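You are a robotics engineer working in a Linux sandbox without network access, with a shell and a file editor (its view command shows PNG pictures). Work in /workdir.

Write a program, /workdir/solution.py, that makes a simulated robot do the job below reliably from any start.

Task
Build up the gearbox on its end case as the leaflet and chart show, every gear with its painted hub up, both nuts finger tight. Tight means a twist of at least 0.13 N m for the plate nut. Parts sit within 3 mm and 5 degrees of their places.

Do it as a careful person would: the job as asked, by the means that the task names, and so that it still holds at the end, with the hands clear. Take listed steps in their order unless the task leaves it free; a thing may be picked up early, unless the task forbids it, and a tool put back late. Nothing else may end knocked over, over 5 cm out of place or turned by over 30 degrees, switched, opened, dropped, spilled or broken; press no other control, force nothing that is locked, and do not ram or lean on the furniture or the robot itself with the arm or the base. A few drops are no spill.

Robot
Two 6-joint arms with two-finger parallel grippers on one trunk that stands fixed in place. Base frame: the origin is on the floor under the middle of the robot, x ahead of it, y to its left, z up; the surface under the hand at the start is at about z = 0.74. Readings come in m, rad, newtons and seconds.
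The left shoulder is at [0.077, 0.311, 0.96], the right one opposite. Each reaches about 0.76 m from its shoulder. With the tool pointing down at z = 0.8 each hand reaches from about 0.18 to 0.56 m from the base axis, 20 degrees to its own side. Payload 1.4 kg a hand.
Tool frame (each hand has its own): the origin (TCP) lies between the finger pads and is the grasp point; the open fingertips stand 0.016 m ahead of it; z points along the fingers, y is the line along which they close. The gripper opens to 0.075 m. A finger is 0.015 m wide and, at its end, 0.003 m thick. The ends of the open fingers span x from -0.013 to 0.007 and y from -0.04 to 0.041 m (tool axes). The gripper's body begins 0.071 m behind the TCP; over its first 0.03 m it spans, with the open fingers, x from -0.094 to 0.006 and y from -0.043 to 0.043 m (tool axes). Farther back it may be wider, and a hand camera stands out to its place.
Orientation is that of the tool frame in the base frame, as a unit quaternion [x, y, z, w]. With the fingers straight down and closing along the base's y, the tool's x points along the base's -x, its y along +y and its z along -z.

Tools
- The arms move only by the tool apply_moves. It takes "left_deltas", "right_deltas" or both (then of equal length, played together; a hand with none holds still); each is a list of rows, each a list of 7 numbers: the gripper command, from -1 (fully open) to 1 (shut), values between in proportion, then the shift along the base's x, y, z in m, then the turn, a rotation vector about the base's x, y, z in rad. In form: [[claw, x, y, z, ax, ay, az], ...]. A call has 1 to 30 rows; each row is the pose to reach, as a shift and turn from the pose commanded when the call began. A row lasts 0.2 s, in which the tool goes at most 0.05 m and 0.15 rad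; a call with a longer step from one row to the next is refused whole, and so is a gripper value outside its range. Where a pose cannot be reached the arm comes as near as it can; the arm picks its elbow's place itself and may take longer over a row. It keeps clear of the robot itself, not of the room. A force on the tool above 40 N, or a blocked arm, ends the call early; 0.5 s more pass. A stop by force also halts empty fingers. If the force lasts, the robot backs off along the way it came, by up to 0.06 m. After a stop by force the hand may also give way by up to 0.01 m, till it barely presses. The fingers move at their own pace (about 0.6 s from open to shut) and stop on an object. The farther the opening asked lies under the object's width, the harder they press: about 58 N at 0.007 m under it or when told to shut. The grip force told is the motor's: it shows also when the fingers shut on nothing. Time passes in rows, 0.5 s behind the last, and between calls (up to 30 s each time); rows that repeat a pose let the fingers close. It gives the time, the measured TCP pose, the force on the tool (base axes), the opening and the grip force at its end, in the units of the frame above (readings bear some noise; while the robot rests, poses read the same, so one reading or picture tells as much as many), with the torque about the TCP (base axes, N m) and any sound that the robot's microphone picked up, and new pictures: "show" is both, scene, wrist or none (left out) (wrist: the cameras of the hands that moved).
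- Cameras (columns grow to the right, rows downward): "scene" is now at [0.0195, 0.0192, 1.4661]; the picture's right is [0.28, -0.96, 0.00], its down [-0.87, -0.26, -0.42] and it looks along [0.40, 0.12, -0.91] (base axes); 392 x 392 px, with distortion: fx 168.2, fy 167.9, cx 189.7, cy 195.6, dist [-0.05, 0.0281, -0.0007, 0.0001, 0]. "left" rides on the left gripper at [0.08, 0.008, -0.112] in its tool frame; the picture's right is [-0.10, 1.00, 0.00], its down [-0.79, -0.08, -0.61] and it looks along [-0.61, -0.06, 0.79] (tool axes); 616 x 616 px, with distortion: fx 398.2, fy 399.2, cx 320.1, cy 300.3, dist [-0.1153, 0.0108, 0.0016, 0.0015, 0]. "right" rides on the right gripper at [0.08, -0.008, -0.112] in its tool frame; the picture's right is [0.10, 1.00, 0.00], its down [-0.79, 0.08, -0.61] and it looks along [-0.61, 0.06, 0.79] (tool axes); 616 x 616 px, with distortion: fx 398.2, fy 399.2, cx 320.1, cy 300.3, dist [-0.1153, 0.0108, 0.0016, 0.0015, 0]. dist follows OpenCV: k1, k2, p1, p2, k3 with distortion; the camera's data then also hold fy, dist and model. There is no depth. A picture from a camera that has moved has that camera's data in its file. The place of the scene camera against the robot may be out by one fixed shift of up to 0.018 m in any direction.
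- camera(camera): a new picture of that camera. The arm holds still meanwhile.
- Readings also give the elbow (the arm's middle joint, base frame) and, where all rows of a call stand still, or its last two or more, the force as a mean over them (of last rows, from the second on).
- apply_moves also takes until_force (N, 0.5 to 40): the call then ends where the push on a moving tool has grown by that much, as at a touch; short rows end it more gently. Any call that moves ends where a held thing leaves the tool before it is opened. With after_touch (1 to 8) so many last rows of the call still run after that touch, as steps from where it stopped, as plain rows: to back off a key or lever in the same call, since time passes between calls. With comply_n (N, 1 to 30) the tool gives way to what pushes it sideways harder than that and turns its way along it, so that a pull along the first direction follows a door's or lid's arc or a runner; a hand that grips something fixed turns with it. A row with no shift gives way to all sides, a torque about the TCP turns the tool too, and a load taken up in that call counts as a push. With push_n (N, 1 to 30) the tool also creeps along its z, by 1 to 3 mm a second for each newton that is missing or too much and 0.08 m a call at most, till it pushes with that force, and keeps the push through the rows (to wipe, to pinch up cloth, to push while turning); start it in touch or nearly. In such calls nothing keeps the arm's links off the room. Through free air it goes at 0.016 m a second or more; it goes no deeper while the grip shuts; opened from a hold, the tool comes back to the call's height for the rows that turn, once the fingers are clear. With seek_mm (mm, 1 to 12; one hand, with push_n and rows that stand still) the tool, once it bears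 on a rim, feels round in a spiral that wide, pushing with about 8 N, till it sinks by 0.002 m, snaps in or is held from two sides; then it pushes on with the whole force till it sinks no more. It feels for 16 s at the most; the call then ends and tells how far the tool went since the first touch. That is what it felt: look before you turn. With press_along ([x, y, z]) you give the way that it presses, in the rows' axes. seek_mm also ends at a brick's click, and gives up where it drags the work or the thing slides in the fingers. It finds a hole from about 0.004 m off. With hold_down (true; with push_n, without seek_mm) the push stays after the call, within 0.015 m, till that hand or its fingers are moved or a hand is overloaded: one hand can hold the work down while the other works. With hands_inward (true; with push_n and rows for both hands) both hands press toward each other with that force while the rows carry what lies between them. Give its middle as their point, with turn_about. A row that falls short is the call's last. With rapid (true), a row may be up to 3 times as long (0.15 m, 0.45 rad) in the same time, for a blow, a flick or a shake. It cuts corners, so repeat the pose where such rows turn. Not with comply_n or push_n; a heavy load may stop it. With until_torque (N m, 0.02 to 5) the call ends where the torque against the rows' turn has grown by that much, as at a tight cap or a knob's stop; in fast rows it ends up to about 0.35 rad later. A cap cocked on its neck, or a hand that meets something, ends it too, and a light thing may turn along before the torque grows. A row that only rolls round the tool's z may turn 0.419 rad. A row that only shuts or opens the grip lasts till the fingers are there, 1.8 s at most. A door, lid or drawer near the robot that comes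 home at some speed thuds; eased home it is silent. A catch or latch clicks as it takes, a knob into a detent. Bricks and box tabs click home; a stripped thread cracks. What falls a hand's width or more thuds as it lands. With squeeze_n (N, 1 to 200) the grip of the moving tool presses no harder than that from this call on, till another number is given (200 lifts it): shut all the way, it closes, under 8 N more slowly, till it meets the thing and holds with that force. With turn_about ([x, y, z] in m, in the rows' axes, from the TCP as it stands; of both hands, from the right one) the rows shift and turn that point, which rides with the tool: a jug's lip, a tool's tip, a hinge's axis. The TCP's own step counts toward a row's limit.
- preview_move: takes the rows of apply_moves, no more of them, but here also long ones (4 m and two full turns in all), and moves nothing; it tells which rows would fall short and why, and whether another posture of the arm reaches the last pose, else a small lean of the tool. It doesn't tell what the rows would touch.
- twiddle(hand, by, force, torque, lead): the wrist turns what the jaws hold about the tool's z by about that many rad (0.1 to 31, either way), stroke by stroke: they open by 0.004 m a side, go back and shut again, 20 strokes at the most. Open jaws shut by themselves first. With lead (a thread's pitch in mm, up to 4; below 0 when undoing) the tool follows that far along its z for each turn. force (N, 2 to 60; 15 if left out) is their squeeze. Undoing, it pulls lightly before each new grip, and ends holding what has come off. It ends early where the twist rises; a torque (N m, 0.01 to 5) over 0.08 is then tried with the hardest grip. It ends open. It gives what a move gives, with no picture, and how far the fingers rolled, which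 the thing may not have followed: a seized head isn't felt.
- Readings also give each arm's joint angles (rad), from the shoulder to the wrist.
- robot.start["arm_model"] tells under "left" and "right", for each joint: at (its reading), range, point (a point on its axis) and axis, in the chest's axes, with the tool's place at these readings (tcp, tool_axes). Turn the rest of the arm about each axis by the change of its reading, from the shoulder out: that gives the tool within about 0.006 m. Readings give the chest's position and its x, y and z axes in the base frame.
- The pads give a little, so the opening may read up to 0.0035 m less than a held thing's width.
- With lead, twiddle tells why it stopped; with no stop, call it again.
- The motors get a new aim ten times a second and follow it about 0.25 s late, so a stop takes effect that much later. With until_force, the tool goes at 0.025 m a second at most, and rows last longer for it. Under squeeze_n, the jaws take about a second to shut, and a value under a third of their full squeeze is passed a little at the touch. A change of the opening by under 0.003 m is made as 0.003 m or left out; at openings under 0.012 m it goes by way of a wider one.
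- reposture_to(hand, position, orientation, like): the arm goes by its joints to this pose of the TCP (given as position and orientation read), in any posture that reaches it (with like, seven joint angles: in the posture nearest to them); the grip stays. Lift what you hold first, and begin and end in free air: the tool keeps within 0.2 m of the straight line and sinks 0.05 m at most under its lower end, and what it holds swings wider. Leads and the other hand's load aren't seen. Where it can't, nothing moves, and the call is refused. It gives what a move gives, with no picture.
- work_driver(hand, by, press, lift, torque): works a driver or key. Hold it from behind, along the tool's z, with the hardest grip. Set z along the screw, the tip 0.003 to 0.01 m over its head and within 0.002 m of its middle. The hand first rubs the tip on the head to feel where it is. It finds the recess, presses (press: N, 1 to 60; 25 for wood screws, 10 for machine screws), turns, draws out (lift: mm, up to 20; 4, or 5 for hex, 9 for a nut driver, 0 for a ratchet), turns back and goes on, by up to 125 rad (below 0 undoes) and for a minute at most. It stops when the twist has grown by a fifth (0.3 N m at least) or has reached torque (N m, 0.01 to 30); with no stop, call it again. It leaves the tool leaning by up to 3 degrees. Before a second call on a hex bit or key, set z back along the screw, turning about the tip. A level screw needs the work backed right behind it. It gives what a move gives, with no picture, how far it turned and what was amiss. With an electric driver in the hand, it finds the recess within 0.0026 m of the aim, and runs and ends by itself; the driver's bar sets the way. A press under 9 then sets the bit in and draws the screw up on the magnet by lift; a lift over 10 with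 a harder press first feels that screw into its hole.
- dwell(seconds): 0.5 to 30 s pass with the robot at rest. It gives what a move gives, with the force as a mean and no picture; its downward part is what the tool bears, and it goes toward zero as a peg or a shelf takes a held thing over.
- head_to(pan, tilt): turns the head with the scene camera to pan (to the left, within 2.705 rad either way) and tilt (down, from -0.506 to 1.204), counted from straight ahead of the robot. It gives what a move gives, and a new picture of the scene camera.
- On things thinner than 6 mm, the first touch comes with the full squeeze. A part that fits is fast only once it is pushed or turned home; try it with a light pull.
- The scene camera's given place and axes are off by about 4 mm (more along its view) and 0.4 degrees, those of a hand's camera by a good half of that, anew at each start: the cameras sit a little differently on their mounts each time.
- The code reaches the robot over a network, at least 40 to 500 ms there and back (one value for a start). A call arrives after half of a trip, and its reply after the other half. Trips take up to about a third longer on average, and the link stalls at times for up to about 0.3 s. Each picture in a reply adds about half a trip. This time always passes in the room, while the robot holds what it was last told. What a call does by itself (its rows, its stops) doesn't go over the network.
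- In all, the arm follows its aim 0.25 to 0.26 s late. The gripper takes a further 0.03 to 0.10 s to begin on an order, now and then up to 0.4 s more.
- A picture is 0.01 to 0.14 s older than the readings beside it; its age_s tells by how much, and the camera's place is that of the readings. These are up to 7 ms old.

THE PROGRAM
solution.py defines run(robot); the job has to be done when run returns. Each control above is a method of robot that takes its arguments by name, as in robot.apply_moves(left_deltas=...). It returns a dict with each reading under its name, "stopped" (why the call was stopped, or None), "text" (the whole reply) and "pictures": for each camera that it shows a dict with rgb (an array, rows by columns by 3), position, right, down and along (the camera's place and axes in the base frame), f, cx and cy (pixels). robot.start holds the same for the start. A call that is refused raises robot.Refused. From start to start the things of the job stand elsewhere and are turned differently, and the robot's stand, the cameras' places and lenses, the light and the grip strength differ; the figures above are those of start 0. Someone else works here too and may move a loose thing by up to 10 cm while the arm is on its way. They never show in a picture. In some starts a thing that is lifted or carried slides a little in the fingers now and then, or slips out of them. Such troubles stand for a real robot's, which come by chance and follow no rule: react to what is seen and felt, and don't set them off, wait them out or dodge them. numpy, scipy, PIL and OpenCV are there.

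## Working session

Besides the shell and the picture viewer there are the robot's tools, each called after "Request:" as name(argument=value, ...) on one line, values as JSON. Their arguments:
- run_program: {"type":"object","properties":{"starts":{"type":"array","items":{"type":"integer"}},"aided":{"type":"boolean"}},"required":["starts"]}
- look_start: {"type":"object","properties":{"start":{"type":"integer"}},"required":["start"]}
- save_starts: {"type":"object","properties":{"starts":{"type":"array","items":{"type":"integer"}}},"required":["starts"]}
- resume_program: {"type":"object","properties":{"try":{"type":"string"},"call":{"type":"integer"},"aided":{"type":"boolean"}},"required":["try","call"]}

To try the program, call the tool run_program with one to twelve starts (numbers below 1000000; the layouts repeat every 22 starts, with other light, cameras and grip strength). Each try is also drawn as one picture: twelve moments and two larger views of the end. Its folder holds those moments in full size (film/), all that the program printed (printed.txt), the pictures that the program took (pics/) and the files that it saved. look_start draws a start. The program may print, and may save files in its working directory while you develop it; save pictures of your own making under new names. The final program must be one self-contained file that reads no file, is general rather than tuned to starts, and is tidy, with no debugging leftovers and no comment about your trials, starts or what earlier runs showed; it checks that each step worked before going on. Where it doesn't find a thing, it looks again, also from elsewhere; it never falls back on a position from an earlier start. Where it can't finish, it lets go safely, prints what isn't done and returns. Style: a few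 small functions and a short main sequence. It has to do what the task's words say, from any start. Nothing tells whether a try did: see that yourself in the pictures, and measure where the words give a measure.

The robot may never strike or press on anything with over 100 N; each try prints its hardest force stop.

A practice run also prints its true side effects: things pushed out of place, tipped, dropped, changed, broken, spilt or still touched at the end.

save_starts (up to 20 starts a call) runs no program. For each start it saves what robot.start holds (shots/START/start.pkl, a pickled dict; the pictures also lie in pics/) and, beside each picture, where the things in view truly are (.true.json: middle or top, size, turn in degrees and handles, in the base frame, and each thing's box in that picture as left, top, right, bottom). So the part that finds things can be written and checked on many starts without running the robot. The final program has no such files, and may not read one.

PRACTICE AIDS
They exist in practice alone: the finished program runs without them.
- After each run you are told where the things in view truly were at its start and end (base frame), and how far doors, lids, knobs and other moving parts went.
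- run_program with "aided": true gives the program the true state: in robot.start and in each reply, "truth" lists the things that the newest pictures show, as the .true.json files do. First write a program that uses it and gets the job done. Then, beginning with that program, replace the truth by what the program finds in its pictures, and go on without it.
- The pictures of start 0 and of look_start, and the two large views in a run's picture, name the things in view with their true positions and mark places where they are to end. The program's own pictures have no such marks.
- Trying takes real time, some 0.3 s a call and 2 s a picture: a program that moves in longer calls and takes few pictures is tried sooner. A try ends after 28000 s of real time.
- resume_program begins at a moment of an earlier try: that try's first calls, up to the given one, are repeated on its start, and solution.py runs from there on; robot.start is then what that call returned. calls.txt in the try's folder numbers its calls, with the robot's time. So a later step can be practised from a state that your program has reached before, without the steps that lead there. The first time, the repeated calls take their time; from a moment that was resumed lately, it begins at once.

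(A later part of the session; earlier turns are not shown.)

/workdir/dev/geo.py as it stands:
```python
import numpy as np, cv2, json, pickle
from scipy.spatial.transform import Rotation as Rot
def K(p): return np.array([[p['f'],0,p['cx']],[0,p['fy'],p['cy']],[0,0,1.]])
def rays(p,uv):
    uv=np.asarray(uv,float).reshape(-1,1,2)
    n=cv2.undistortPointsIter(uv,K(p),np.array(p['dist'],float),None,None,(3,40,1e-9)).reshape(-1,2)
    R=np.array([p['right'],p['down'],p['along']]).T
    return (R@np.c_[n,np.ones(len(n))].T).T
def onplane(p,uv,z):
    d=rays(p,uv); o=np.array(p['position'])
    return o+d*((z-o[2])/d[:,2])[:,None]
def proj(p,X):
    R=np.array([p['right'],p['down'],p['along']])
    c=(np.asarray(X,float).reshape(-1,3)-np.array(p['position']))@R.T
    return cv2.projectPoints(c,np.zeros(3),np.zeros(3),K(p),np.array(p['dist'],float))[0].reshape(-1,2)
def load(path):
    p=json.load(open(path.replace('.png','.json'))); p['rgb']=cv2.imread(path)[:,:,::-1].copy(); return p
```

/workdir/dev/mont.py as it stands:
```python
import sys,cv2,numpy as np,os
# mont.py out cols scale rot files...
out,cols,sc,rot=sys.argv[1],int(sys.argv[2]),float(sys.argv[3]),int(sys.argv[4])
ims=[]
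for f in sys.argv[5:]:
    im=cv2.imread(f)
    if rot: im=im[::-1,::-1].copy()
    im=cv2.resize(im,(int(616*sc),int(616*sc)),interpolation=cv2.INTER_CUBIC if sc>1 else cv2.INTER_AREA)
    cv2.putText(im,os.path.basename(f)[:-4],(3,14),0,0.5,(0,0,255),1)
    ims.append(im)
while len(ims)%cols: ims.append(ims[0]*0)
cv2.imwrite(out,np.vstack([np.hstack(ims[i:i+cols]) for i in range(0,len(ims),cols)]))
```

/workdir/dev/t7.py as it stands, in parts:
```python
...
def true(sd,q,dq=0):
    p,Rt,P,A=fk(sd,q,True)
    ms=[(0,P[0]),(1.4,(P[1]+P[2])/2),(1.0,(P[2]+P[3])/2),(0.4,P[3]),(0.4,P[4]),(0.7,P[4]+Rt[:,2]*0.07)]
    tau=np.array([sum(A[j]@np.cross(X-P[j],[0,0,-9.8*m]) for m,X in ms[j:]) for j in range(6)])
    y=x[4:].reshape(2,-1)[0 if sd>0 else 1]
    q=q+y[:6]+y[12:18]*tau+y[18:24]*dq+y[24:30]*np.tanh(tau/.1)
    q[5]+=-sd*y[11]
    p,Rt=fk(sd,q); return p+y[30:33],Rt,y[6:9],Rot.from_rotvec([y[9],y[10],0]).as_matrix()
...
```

View /workdir/pics/m.png

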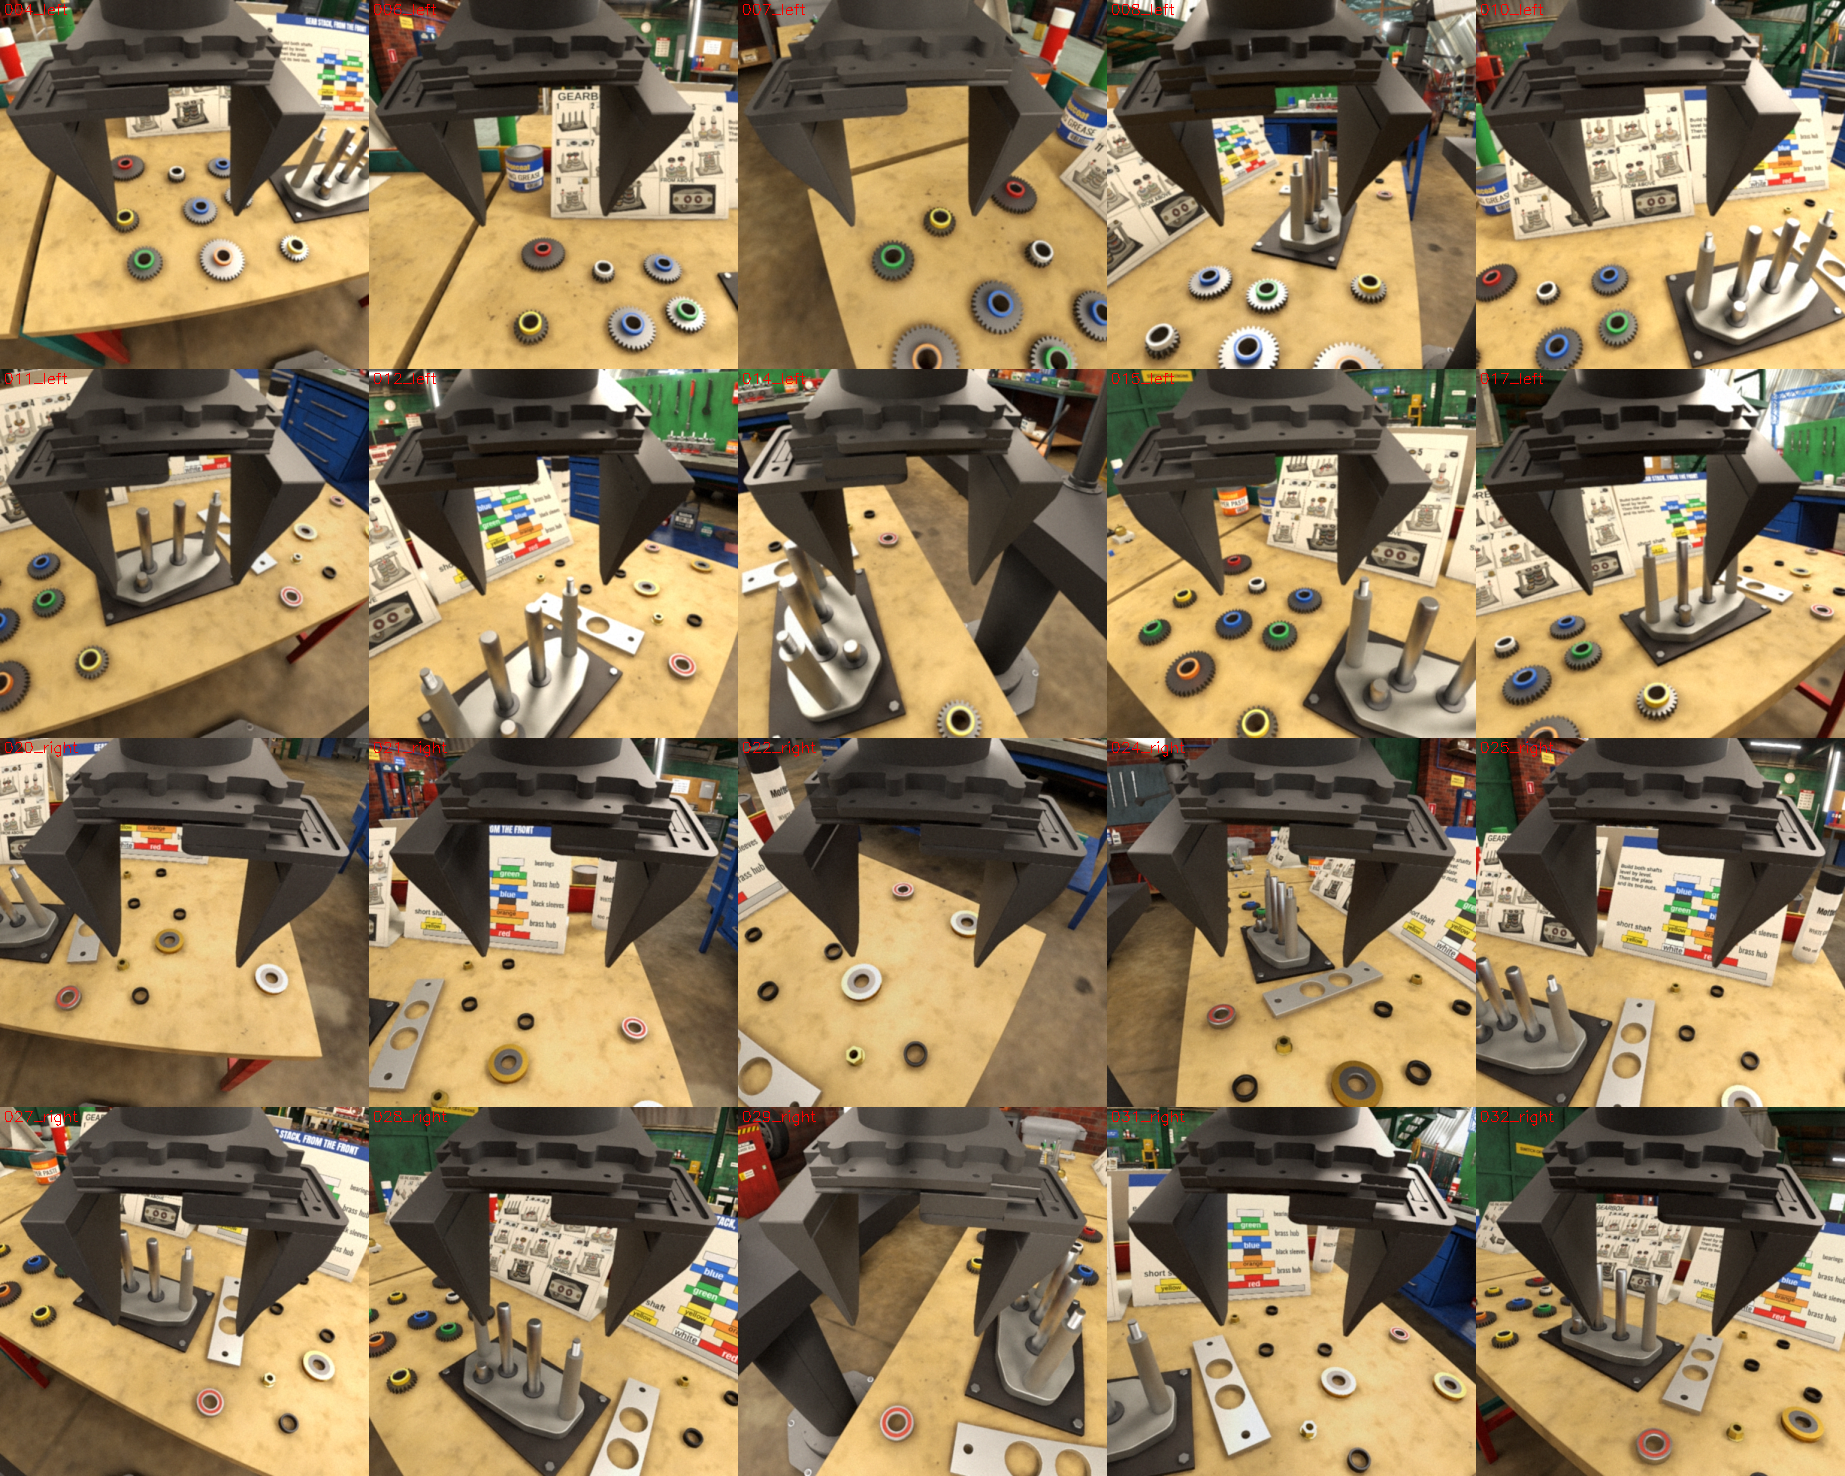

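View /workdir/start0/pics/000_scene.png

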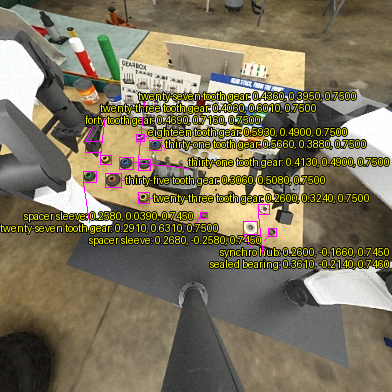

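```bash
cd /workdir && cat > dev/lay.py <<'E'
import json,glob,numpy as np,pickle
def layout(s):
    T=[]
    for f in glob.glob(f'shots/{s}/pics/*.true.json'):
        d=json.load(open(f)); d=d if isinstance(d,list) else d.get('things',d)
        for t in d:
            p=t.get('middle') or t.get('top')
            if not any(u[0]==t['name'] and np.allclose(u[1],p) for u in T): T.append((t['name'],np.array(p),t))
    return T
if __name__=='__main__':
    print(json.load(open('shots/0/pics/000_left.true.json')))
E
python dev/lay.py | cut -c1-1500; python - <<'E'
import pickle
L=pickle.load(open('/workdir/runs/008_start1/log.pkl','rb'))
print(L[1]['o'].keys()); print(L[1]['o']['text']); print({k:v for k,v in L[1]['pics']['left'].items() if k!='rgb'}); print(set(t['name'] for e in L if e['truth'] for t in e['truth']))
E
```

```text
{'time_s': 0.0, 'things': [{'name': 'eighteen tooth gear', 'centre': [0.593, 0.49, 0.75], 'size': [0.035, 0.035, 0.02], 'yaw': -88.0, 'tilt': 0, 'foot_top_z': [0.74, 0.76], 'box': [350, 329, 378, 355]}, {'name': 'forty tooth gear', 'centre': [0.469, 0.716, 0.75], 'size': [0.079, 0.079, 0.02], 'yaw': -24.0, 'tilt': 0, 'foot_top_z': [0.74, 0.76], 'box': [512, 235, 584, 297]}, {'name': 'twenty-three tooth gear', 'centre': [0.406, 0.601, 0.75], 'size': [0.045, 0.045, 0.02], 'yaw': -47.0, 'tilt': 0, 'foot_top_z': [0.74, 0.76], 'box': [441, 200, 490, 244]}, {'name': 'spacer sleeve', 'centre': [0.394, -0.055, 0.745], 'size': [0.028, 0.028, 0.01], 'yaw': -145.0, 'tilt': 0, 'foot_top_z': [0.74, 0.75]}, {'name': 'synchro hub', 'centre': [0.575, -0.232, 0.745], 'size': [0.056, 0.056, 0.01], 'yaw': -58.0, 'tilt': 0, 'foot_top_z': [0.74, 0.75]}, {'name': 'twenty-three tooth gear', 'centre': [0.26, 0.324, 0.75], 'size': [0.045, 0.045, 0.02], 'yaw': 103.0, 'tilt':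 0, 'foot_top_z': [0.74, 0.76], 'box': [161, 68, 218, 128]}, {'name': 'thirty-five tooth gear', 'centre': [0.306, 0.508, 0.75], 'size': [0.069, 0.069, 0.02], 'yaw': 41.0, 'tilt': 0, 'foot_top_z': [0.74, 0.76], 'box': [347, 94, 425, 174]}, {'name': 'spacer sleeve', 'centre': [0.268, -0.258, 0.745], 'size': [0.028, 0.028, 0.01], 'yaw': 68.0, 'tilt': 0, 'foot_top_z': [0.74, 0.75]}, {'name': 'spacer sleeve', 'centre': [0.394, -0.133, 0.745], 'size': [0.028, 0.028, 0.01], 'yaw': 134.0, 'tilt': 0, 'foot_top_z': [0.74, 0.75]}, {'name': 't
dict_keys(['stopped', 'text', 't', 'left_position', 'left_orientation', 'left_force', 'left_mean force', 'left_ft_torque', 'left_gripper_width', 'left_grip_force', 'left_joint angles', 'left_elbow', 'right_position', 'right_orientation', 'right_force', 'right_mean force', 'right_ft_torque', 'right_gripper_width', 'right_grip_force', 'right_joint angles', 'right_elbow', "left joints allow a turn about the tool's z of", 'chest position', 'chest axes', 'head pan, tilt'])
t: 5.5
left_position: [0.2951, 0.498, 1.0003]
left_orientation: [-0.006, 0.999, 0.007, 0.044]
left_force: [-2.9, -1.6, -1.3]
left_mean force: [-2.24, -1.54, -1.55]
left_ft_torque: [0.08, -0.02, 0.05]
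left_gripper_width: 0.075
left_grip_force: 0.0
left_joint angles: [-0.639, 0.199, 0.0, 1.515, 1.349, 1.531, -0.625]
left_elbow: [0.1182, 0.3432, 1.2192]
right_position: [0.272, -0.3492, 1.002]
right_orientation: [0.003, 0.997, -0.003, 0.082]
right_force: [2.0, 0.9, 1.4]
right_mean force: [2.07, 0.01, 1.57]
right_ft_torque: [-0.05, 0.04, -0.05]
right_gripper_width: 0.075
right_grip_force: 0.1
right_joint angles: [-0.209, -0.188, 0.0, 1.892, 1.276, 1.543, -0.201]
right_elbow: [0.0307, -0.294, 1.219]
left joints allow a turn about the tool's z of: [1.396, -2.793]
chest position: [-0.0002, 0.0001, 0.96]
chest axes: [[1.0, 0.0, 0.0], [0.0, 1.0, 0.0], [0.0, 0.0, 1.0]]
head pan, tilt: [0.105, 0.883]
{'position': array([0.2064, 0.5033, 1.1041]), 'right': array([0.0847, 0.9962, 0.0212]), 'down': array([ 0.7304, -0.0765,  0.6787]), 'along': array([ 0.6778, -0.042 , -0.7341]), 'f': 398.2, 'cx': 320.1, 'cy': 300.3, 'fy': 399.2, 'dist': array([-0.1153,  0.0108,  0.0016,  0.0015,  0.    ]), 'model': 'radial', 'age_s': 0.108}
{'thirty-one tooth gear', 'plate nut', 'thirty-five tooth gear', 'forty tooth gear', 'sealed bearing', 'twenty-three tooth gear', 'synchro hub', 'twenty-seven tooth gear', 'eighteen tooth gear', 'spacer sleeve', 'bearing plate'}
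```

```bash
cd /workdir && python - <<'E'
import pickle,numpy as np,cv2
out=[]
for h in('left','right'):
    L=pickle.load(open('runs/008_start1/log.pkl','rb'))
    S=np.array([e['pics'][h]['rgb'] for e in L if h in e['pics']]).astype(np.float32)
    m=np.percentile(S,70,axis=0)
    out.append(np.clip((m/255)**0.6*300,0,255).astype(np.uint8)[200:,:,::-1])
im=cv2.resize(np.hstack(out),None,fx=1.6,fy=1.6,interpolation=cv2.INTER_CUBIC)
cv2.imwrite('pics/m.png',im)
E
ls runs/005_start0/pics runs/006_start0/pics runs/003_start0/pics| grep png | tr '\n' ' '
```

```text
000_left.png 000_right.png 000_scene.png 001_left.png 002_left.png 003_left.png 005_left.png 006_left.png 007_left.png 009_left.png 010_left.png 011_left.png 013_right.png 014_right.png 015_right.png 017_right.png 000_left.png 000_right.png 000_scene.png 003_left.png 006_left.png 000_left.png 000_right.png 000_scene.png 003_left.png 006_left.png 007_right.png 010_left.png 011_right.png 013_left.png 014_right.png 017_left.png 020_left.png 022_left.png 
```

View /workdir/pics/m.png

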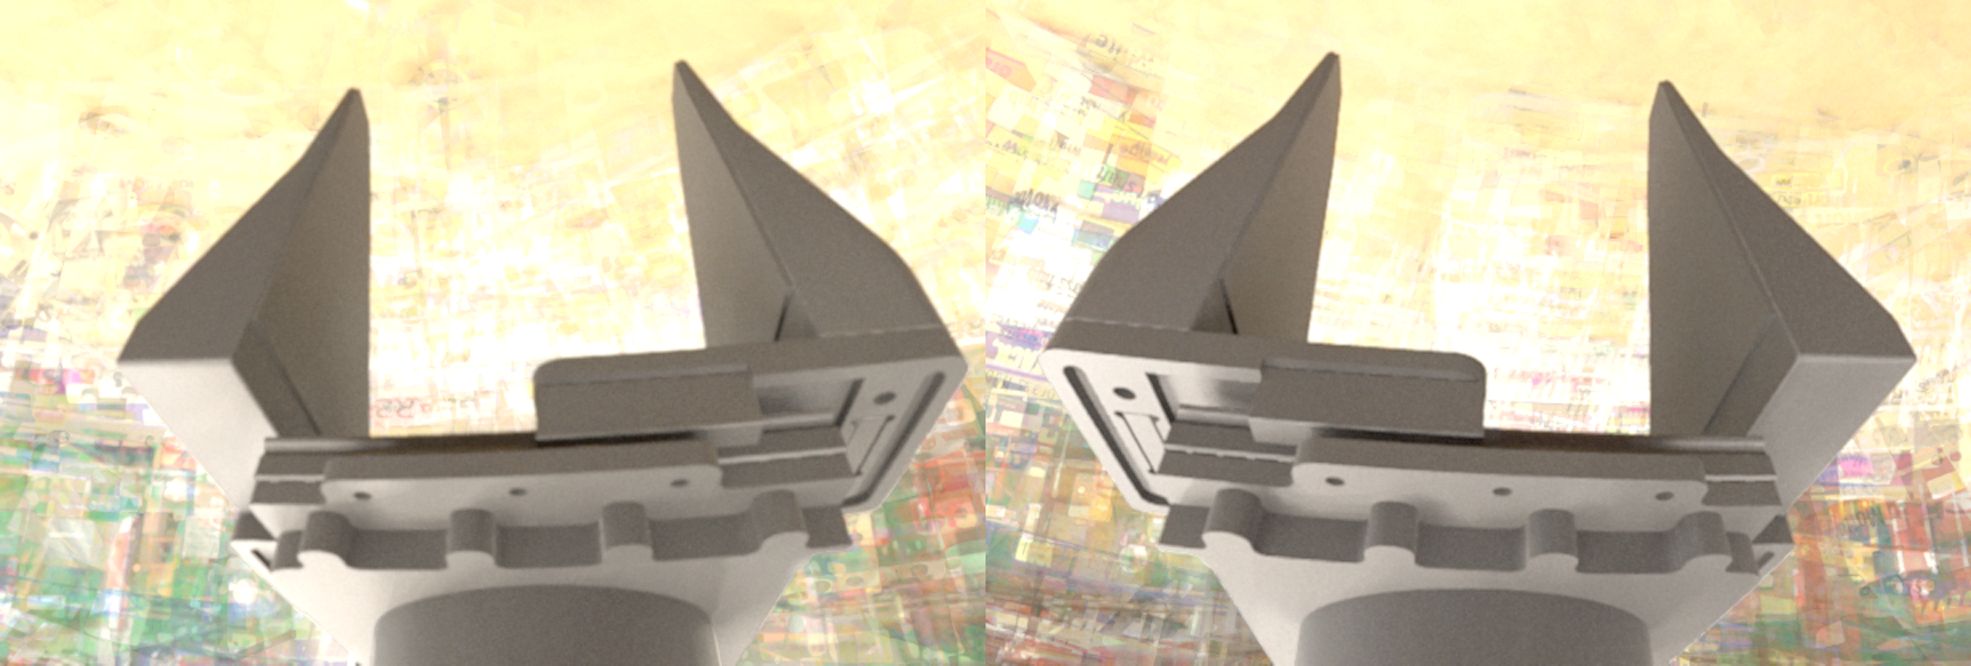

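```bash
cd /workdir && cat > dev/lay.py <<'E'
import json,glob,numpy as np,pickle
def layout(s):
    T=[]
    for f in glob.glob(f'/workdir/shots/{s}/pics/*.true.json'):
        for t in json.load(open(f))['things']:
            p=t['centre']
            if not any(u[0]==t['name'] and np.allclose(u[1],p) for u in T): T.append((t['name'],np.array(p),t))
    return T
if __name__=='__main__':
  for s in range(20):
    T=layout(s)
    r=sorted([(min(np.hypot(p[0]-.06,p[1]-.3),np.hypot(p[0]-.06,p[1]+.3)).round(3),n[:9]) for n,p,t in T])
    gap=min(np.linalg.norm(a[1][:2]-b[1][:2])-a[2]['size'][0]/2-b[2]['size'][0]/2 for i,a in enumerate(T) for b in T[:i] if 'plate' not in a[0]+b[0])
    print(s,len(T),'gap',round(gap*1e3),'min',float(r[0][0]),[(float(a),b) for a,b in r[-4:]])
E
python dev/lay.py; python dev/mont.py pics/m.png 5 0.62 0 $(for i in $(seq 0 19); do echo shots/$i/pics/000_scene.png; done)
```

```text
0 16 gap 41 min 0.201 [(0.514, 'thirty-on'), (0.519, 'synchro h'), (0.566, 'eighteen '), (0.583, 'forty too')]
1 16 gap 32 min 0.311 [(0.533, 'thirty-on'), (0.555, 'spacer sl'), (0.618, 'forty too'), (0.663, 'spacer sl')]
2 16 gap 28 min 0.293 [(0.569, 'forty too'), (0.574, 'synchro h'), (0.612, 'eighteen '), (0.634, 'thirty-on')]
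3 16 gap 42 min 0.306 [(0.511, 'twenty-th'), (0.59, 'forty too'), (0.617, 'eighteen '), (0.648, 'thirty-on')]
4 16 gap 30 min 0.25 [(0.537, 'thirty-on'), (0.613, 'eighteen '), (0.623, 'forty too'), (0.634, 'spacer sl')]
5 16 gap 43 min 0.298 [(0.614, 'thirty-on'), (0.64, 'forty too'), (0.645, 'spacer sl'), (0.657, 'spacer sl')]
6 16 gap 32 min 0.217 [(0.507, 'synchro h'), (0.516, 'thirty-on'), (0.53, 'spacer sl'), (0.578, 'spacer sl')]
7 16 gap 34 min 0.305 [(0.574, 'eighteen '), (0.593, 'thirty-on'), (0.652, 'forty too'), (0.683, 'synchro h')]
8 16 gap 31 min 0.288 [(0.528, 'eighteen '), (0.595, 'forty too'), (0.635, 'thirty-on'), (0.661, 'spacer sl')]
9 16 gap 34 min 0.309 [(0.591, 'synchro h'), (0.599, 'thirty-on'), (0.6, 'forty too'), (0.64, 'eighteen ')]
10 16 gap 23 min 0.213 [(0.517, 'synchro h'), (0.538, 'spacer sl'), (0.565, 'eighteen '), (0.577, 'forty too')]
11 16 gap 34 min 0.298 [(0.629, 'eighteen '), (0.644, 'thirty-on'), (0.658, 'spacer sl'), (0.664, 'spacer sl')]
12 16 gap 33 min 0.296 [(0.552, 'synchro h'), (0.598, 'thirty-on'), (0.606, 'forty too'), (0.633, 'eighteen ')]
13 16 gap 28 min 0.292 [(0.577, 'thirty-on'), (0.586, 'eighteen '), (0.59, 'synchro h'), (0.705, 'forty too')]
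14 16 gap 23 min 0.323 [(0.616, 'forty too'), (0.624, 'spacer sl'), (0.625, 'thirty-on'), (0.654, 'eighteen ')]
15 16 gap 32 min 0.21 [(0.522, 'eighteen '), (0.528, 'sealed be'), (0.577, 'forty too'), (0.611, 'spacer sl')]
16 16 gap 35 min 0.203 [(0.547, 'eighteen '), (0.562, 'spacer sl'), (0.595, 'synchro h'), (0.622, 'forty too')]
17 16 gap 32 min 0.257 [(0.597, 'thirty-on'), (0.611, 'sealed be'), (0.63, 'spacer sl'), (0.632, 'forty too')]
18 16 gap 28 min 0.33 [(0.613, 'forty too'), (0.634, 'thirty-on'), (0.642, 'sealed be'), (0.672, 'spacer sl')]
19 16 gap 26 min 0.193 [(0.526, 'spacer sl'), (0.538, 'spacer sl'), (0.539, 'synchro h'), (0.547, 'synchro h')]
```

View /workdir/pics/m.png

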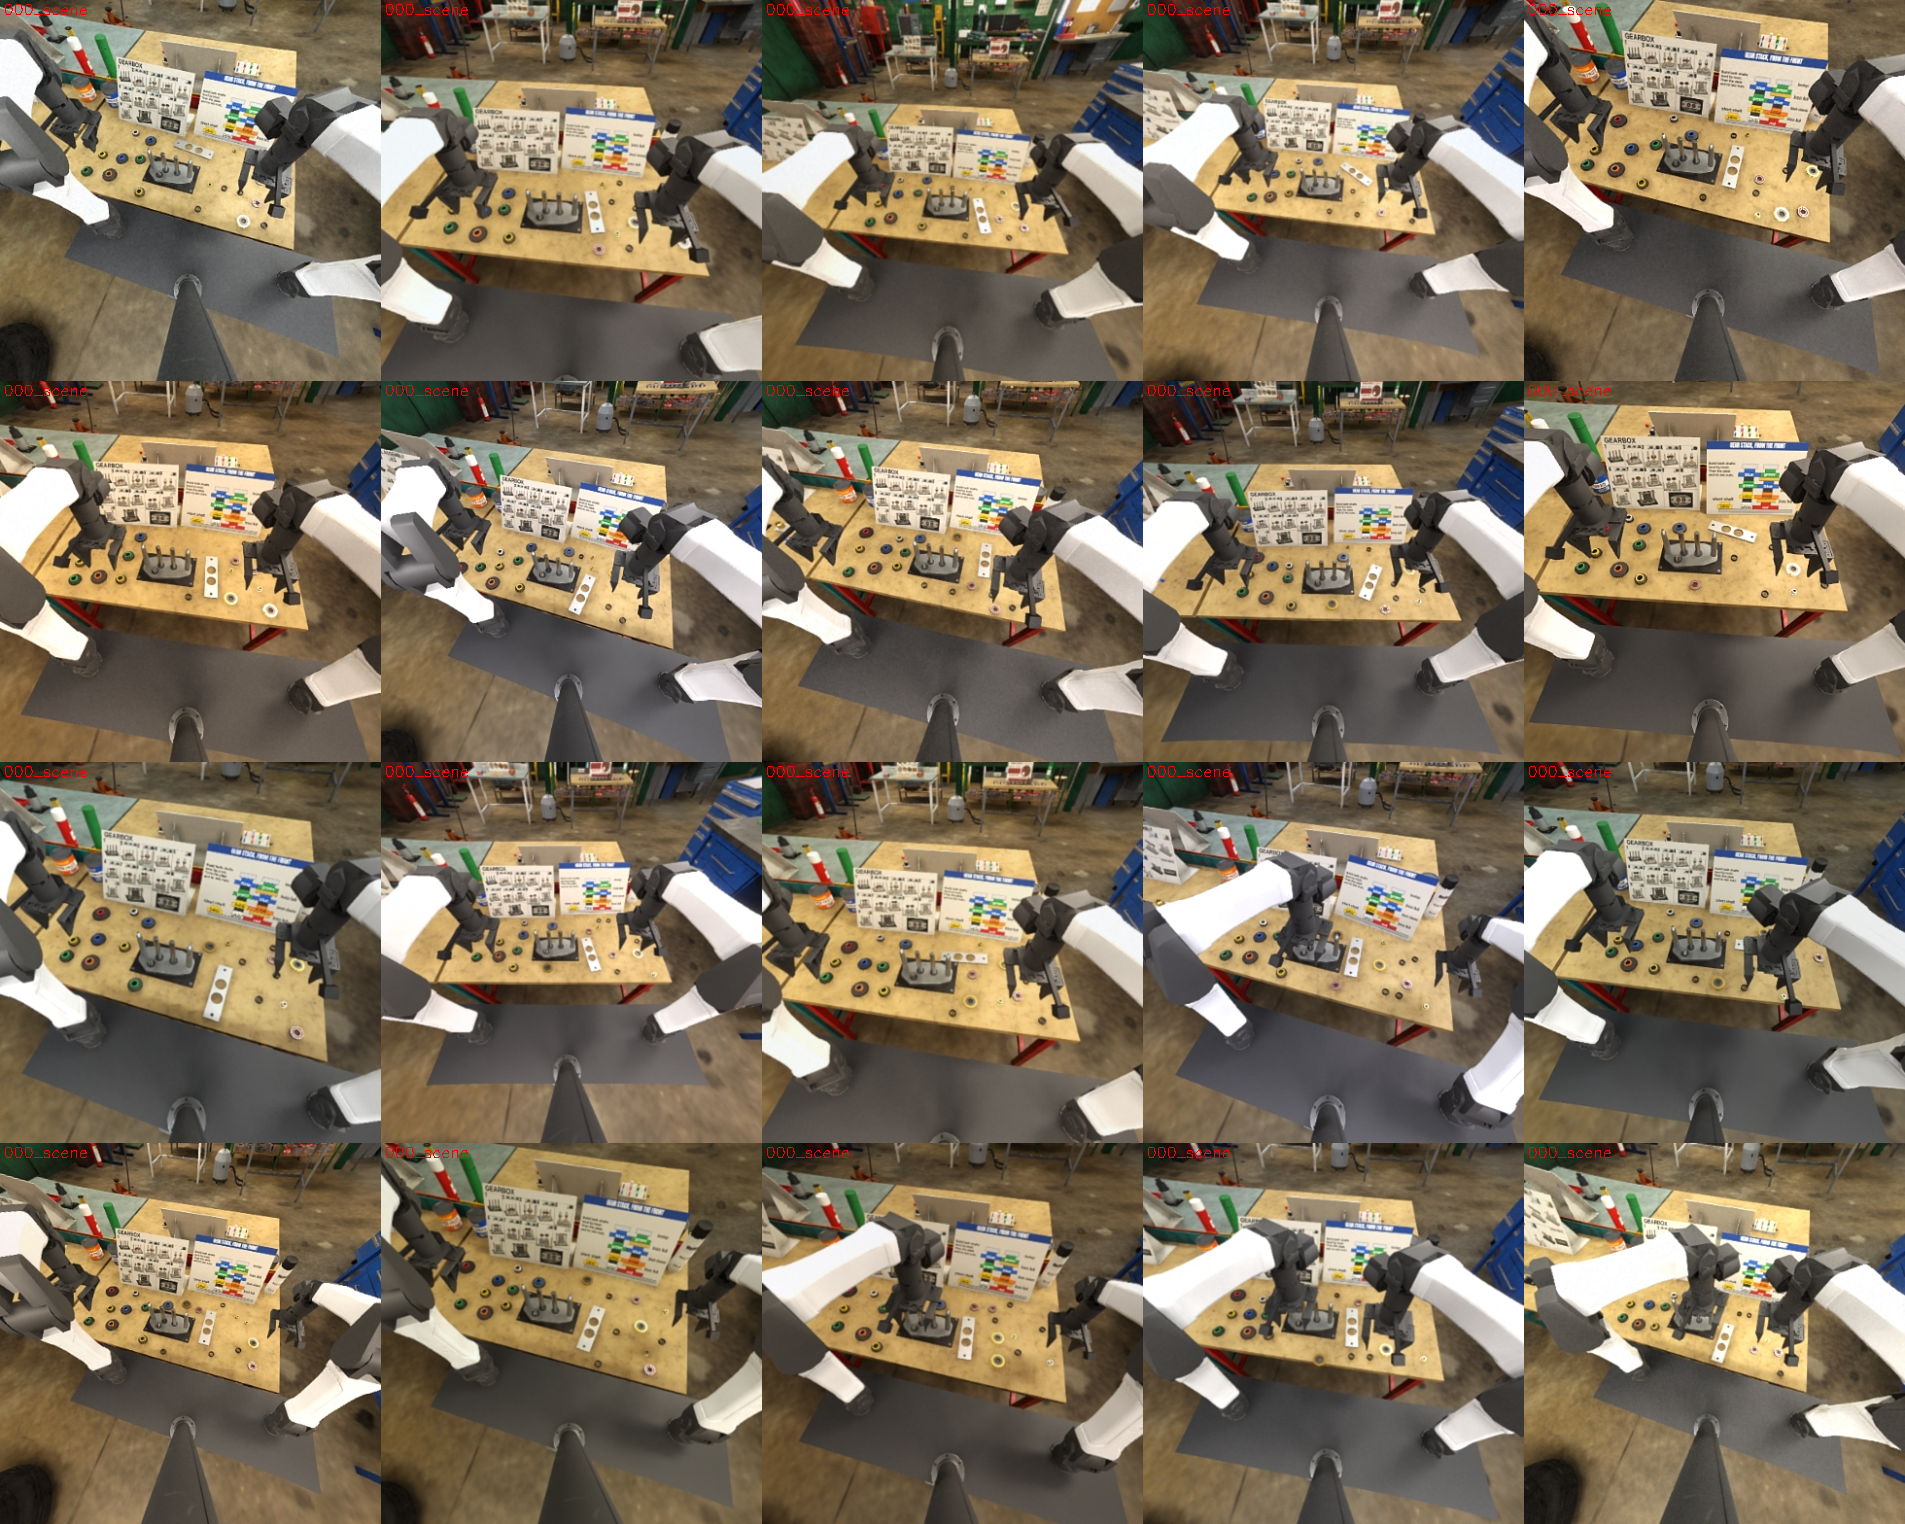

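```bash
cd /workdir && cat > dev/t8.py <<'E'
import sys; sys.path.insert(0,'dev')
from geo import *
np.set_printoptions(precision=4,suppress=True,linewidth=180)
from scipy.optimize import least_squares
TT={'left':[],'right':[]}
for s in range(20):
    st=pickle.load(open(f'shots/{s}/start.pkl','rb')); line=f'{s:2d} '
    for h in('left','right'):
        p=st['pictures'][h]; hsv=cv2.cvtColor(p['rgb'],cv2.COLOR_RGB2HSV)[:400]
        m=(hsv[...,0]>10)&(hsv[...,0]<32)&(hsv[...,1]>50)&(hsv[...,1]<190)&(hsv[...,2]>140)
        line+=f"{h[0]} {m.mean():.2f} rgb {np.median(p['rgb'][:400][m],0)} hsv {np.median(hsv[m],0)} finger {np.median(p['rgb'][330:360,150:190].reshape(-1,3),0)} | "
        Rt=Rot.from_quat(st[h+'_orientation']).as_matrix()
        if s<2: print(Rt.T@(p['position']-np.array(st[h+'_position'])),(Rt.T@np.array([p['right'],p['down'],p['along']]).T).T)
    print(line)
E
python dev/t8.py
```

```text
[ 0.0787  0.0075 -0.1112] [[-0.0968  0.9953 -0.    ]
 [-0.7866 -0.0766 -0.6128]
 [-0.6098 -0.0592  0.7903]]
[ 0.0794 -0.0072 -0.1127] [[ 0.0967  0.9954  0.0002]
 [-0.7865  0.0766 -0.6128]
 [-0.6098  0.0591  0.7903]]
 0 l 0.61 rgb [225. 200. 135.] hsv [ 21. 101. 225.] finger [45. 45. 43.] | r 0.59 rgb [231. 201. 136.] hsv [ 21. 103. 231.] finger [60. 54. 49.] | 
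[ 0.0788  0.0078 -0.1111] [[-0.0977  0.9952  0.0017]
 [-0.7868 -0.0762 -0.6124]
 [-0.6094 -0.0612  0.7906]]
[ 0.0793 -0.0075 -0.1124] [[ 0.0963  0.9953  0.0006]
 [-0.7863  0.0765 -0.613 ]
 [-0.6103  0.0587  0.79  ]]
 1 l 0.54 rgb [241. 198. 120.] hsv [ 19. 125. 241.] finger [62. 54. 46.] | r 0.47 rgb [229. 189. 119.] hsv [ 19. 116. 229.] finger [57. 47. 35.] | 
 2 l 0.49 rgb [218. 179. 106.] hsv [ 19. 131. 218.] finger [49. 43. 37.] | r 0.47 rgb [225. 179. 107.] hsv [ 18. 132. 225.] finger [53. 44. 36.] | 
 3 l 0.55 rgb [254. 207. 130.] hsv [ 19. 120. 254.] finger [65. 55. 48.] | r 0.55 rgb [248. 203. 132.] hsv [ 19. 115. 248.] finger [62. 50. 38.] | 
 4 l 0.51 rgb [209. 172. 107.] hsv [ 19. 123. 209.] finger [41. 37. 33.] | r 0.49 rgb [192. 161. 106.] hsv [ 19. 114. 192.] finger [43.  36.  27.5] | 
 5 l 0.46 rgb [208. 167.  98.] hsv [ 19. 135. 208.] finger [50. 42. 35.] | r 0.49 rgb [224. 182. 113.] hsv [ 18. 123. 224.] finger [60. 50. 44.] | 
 6 l 0.56 rgb [191. 158. 100.] hsv [ 19. 122. 191.] finger [38. 34. 31.] | r 0.58 rgb [226. 187. 122.] hsv [ 18. 117. 226.] finger [57. 50. 42.] | 
 7 l 0.43 rgb [246. 206. 130.] hsv [ 20. 119. 246.] finger [51. 45. 41.] | r 0.37 rgb [209. 177. 112.] hsv [ 20. 117. 209.] finger [50. 44. 35.] | 
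 8 l 0.47 rgb [204. 169. 108.] hsv [ 19. 121. 204.] finger [40. 36. 34.] | r 0.47 rgb [199. 171. 114.] hsv [ 20. 108. 199.] finger [38. 33. 25.] | 
 9 l 0.49 rgb [227. 184. 111.] hsv [ 19. 129. 227.] finger [48. 42. 35.] | r 0.53 rgb [254. 223. 142.] hsv [ 21.  98. 254.] finger [63. 53. 40.] | 
10 l 0.62 rgb [195. 163. 102.] hsv [ 20. 122. 195.] finger [42. 39. 36.] | r 0.55 rgb [204. 179. 119.] hsv [ 21. 106. 204.] finger [49. 44. 35.] | 
11 l 0.53 rgb [227. 192. 127.] hsv [ 19. 111. 227.] finger [62. 58. 56.] | r 0.56 rgb [239. 204. 138.] hsv [ 20. 105. 239.] finger [60. 52. 42.] | 
12 l 0.44 rgb [234. 206. 130.] hsv [ 22. 112. 234.] finger [54. 51. 46.] | r 0.58 rgb [254. 233. 145.] hsv [ 24. 104. 254.] finger [78. 65. 51.] | 
13 l 0.43 rgb [200. 172. 114.] hsv [ 20. 109. 200.] finger [50. 48. 47.] | r 0.55 rgb [204. 167. 105.] hsv [ 18. 124. 204.] finger [50.  40.  27.5] | 
14 l 0.49 rgb [207. 177. 117.] hsv [ 20. 111. 207.] finger [46. 43. 42.] | r 0.44 rgb [233. 201. 135.] hsv [ 20. 106. 233.] finger [55. 50. 47.] | 
15 l 0.53 rgb [217. 168.  99.] hsv [ 17. 139. 217.] finger [54. 45. 39.] | r 0.60 rgb [233. 202. 126.] hsv [ 21. 117. 233.] finger [60. 51. 35.] | 
16 l 0.56 rgb [204. 164.  94.] hsv [ 19. 137. 204.] finger [42. 36. 29.] | r 0.59 rgb [206. 175. 106.] hsv [ 20. 124. 206.] finger [49. 41. 29.] | 
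17 l 0.52 rgb [178. 141.  80.] hsv [ 18. 141. 178.] finger [39. 33. 26.] | r 0.58 rgb [190. 156.  94.] hsv [ 19. 129. 190.] finger [39. 34. 28.] | 
18 l 0.54 rgb [243. 209. 139.] hsv [ 20. 106. 243.] finger [68. 65. 62.] | r 0.48 rgb [241. 188. 118.] hsv [ 17. 122. 241.] finger [63. 49. 40.] | 
19 l 0.53 rgb [191. 161. 100.] hsv [ 20. 120. 191.] finger [54. 50. 46.] | r 0.54 rgb [240. 201. 126.] hsv [ 20. 119. 240.] finger [63. 54. 42.] | 
```

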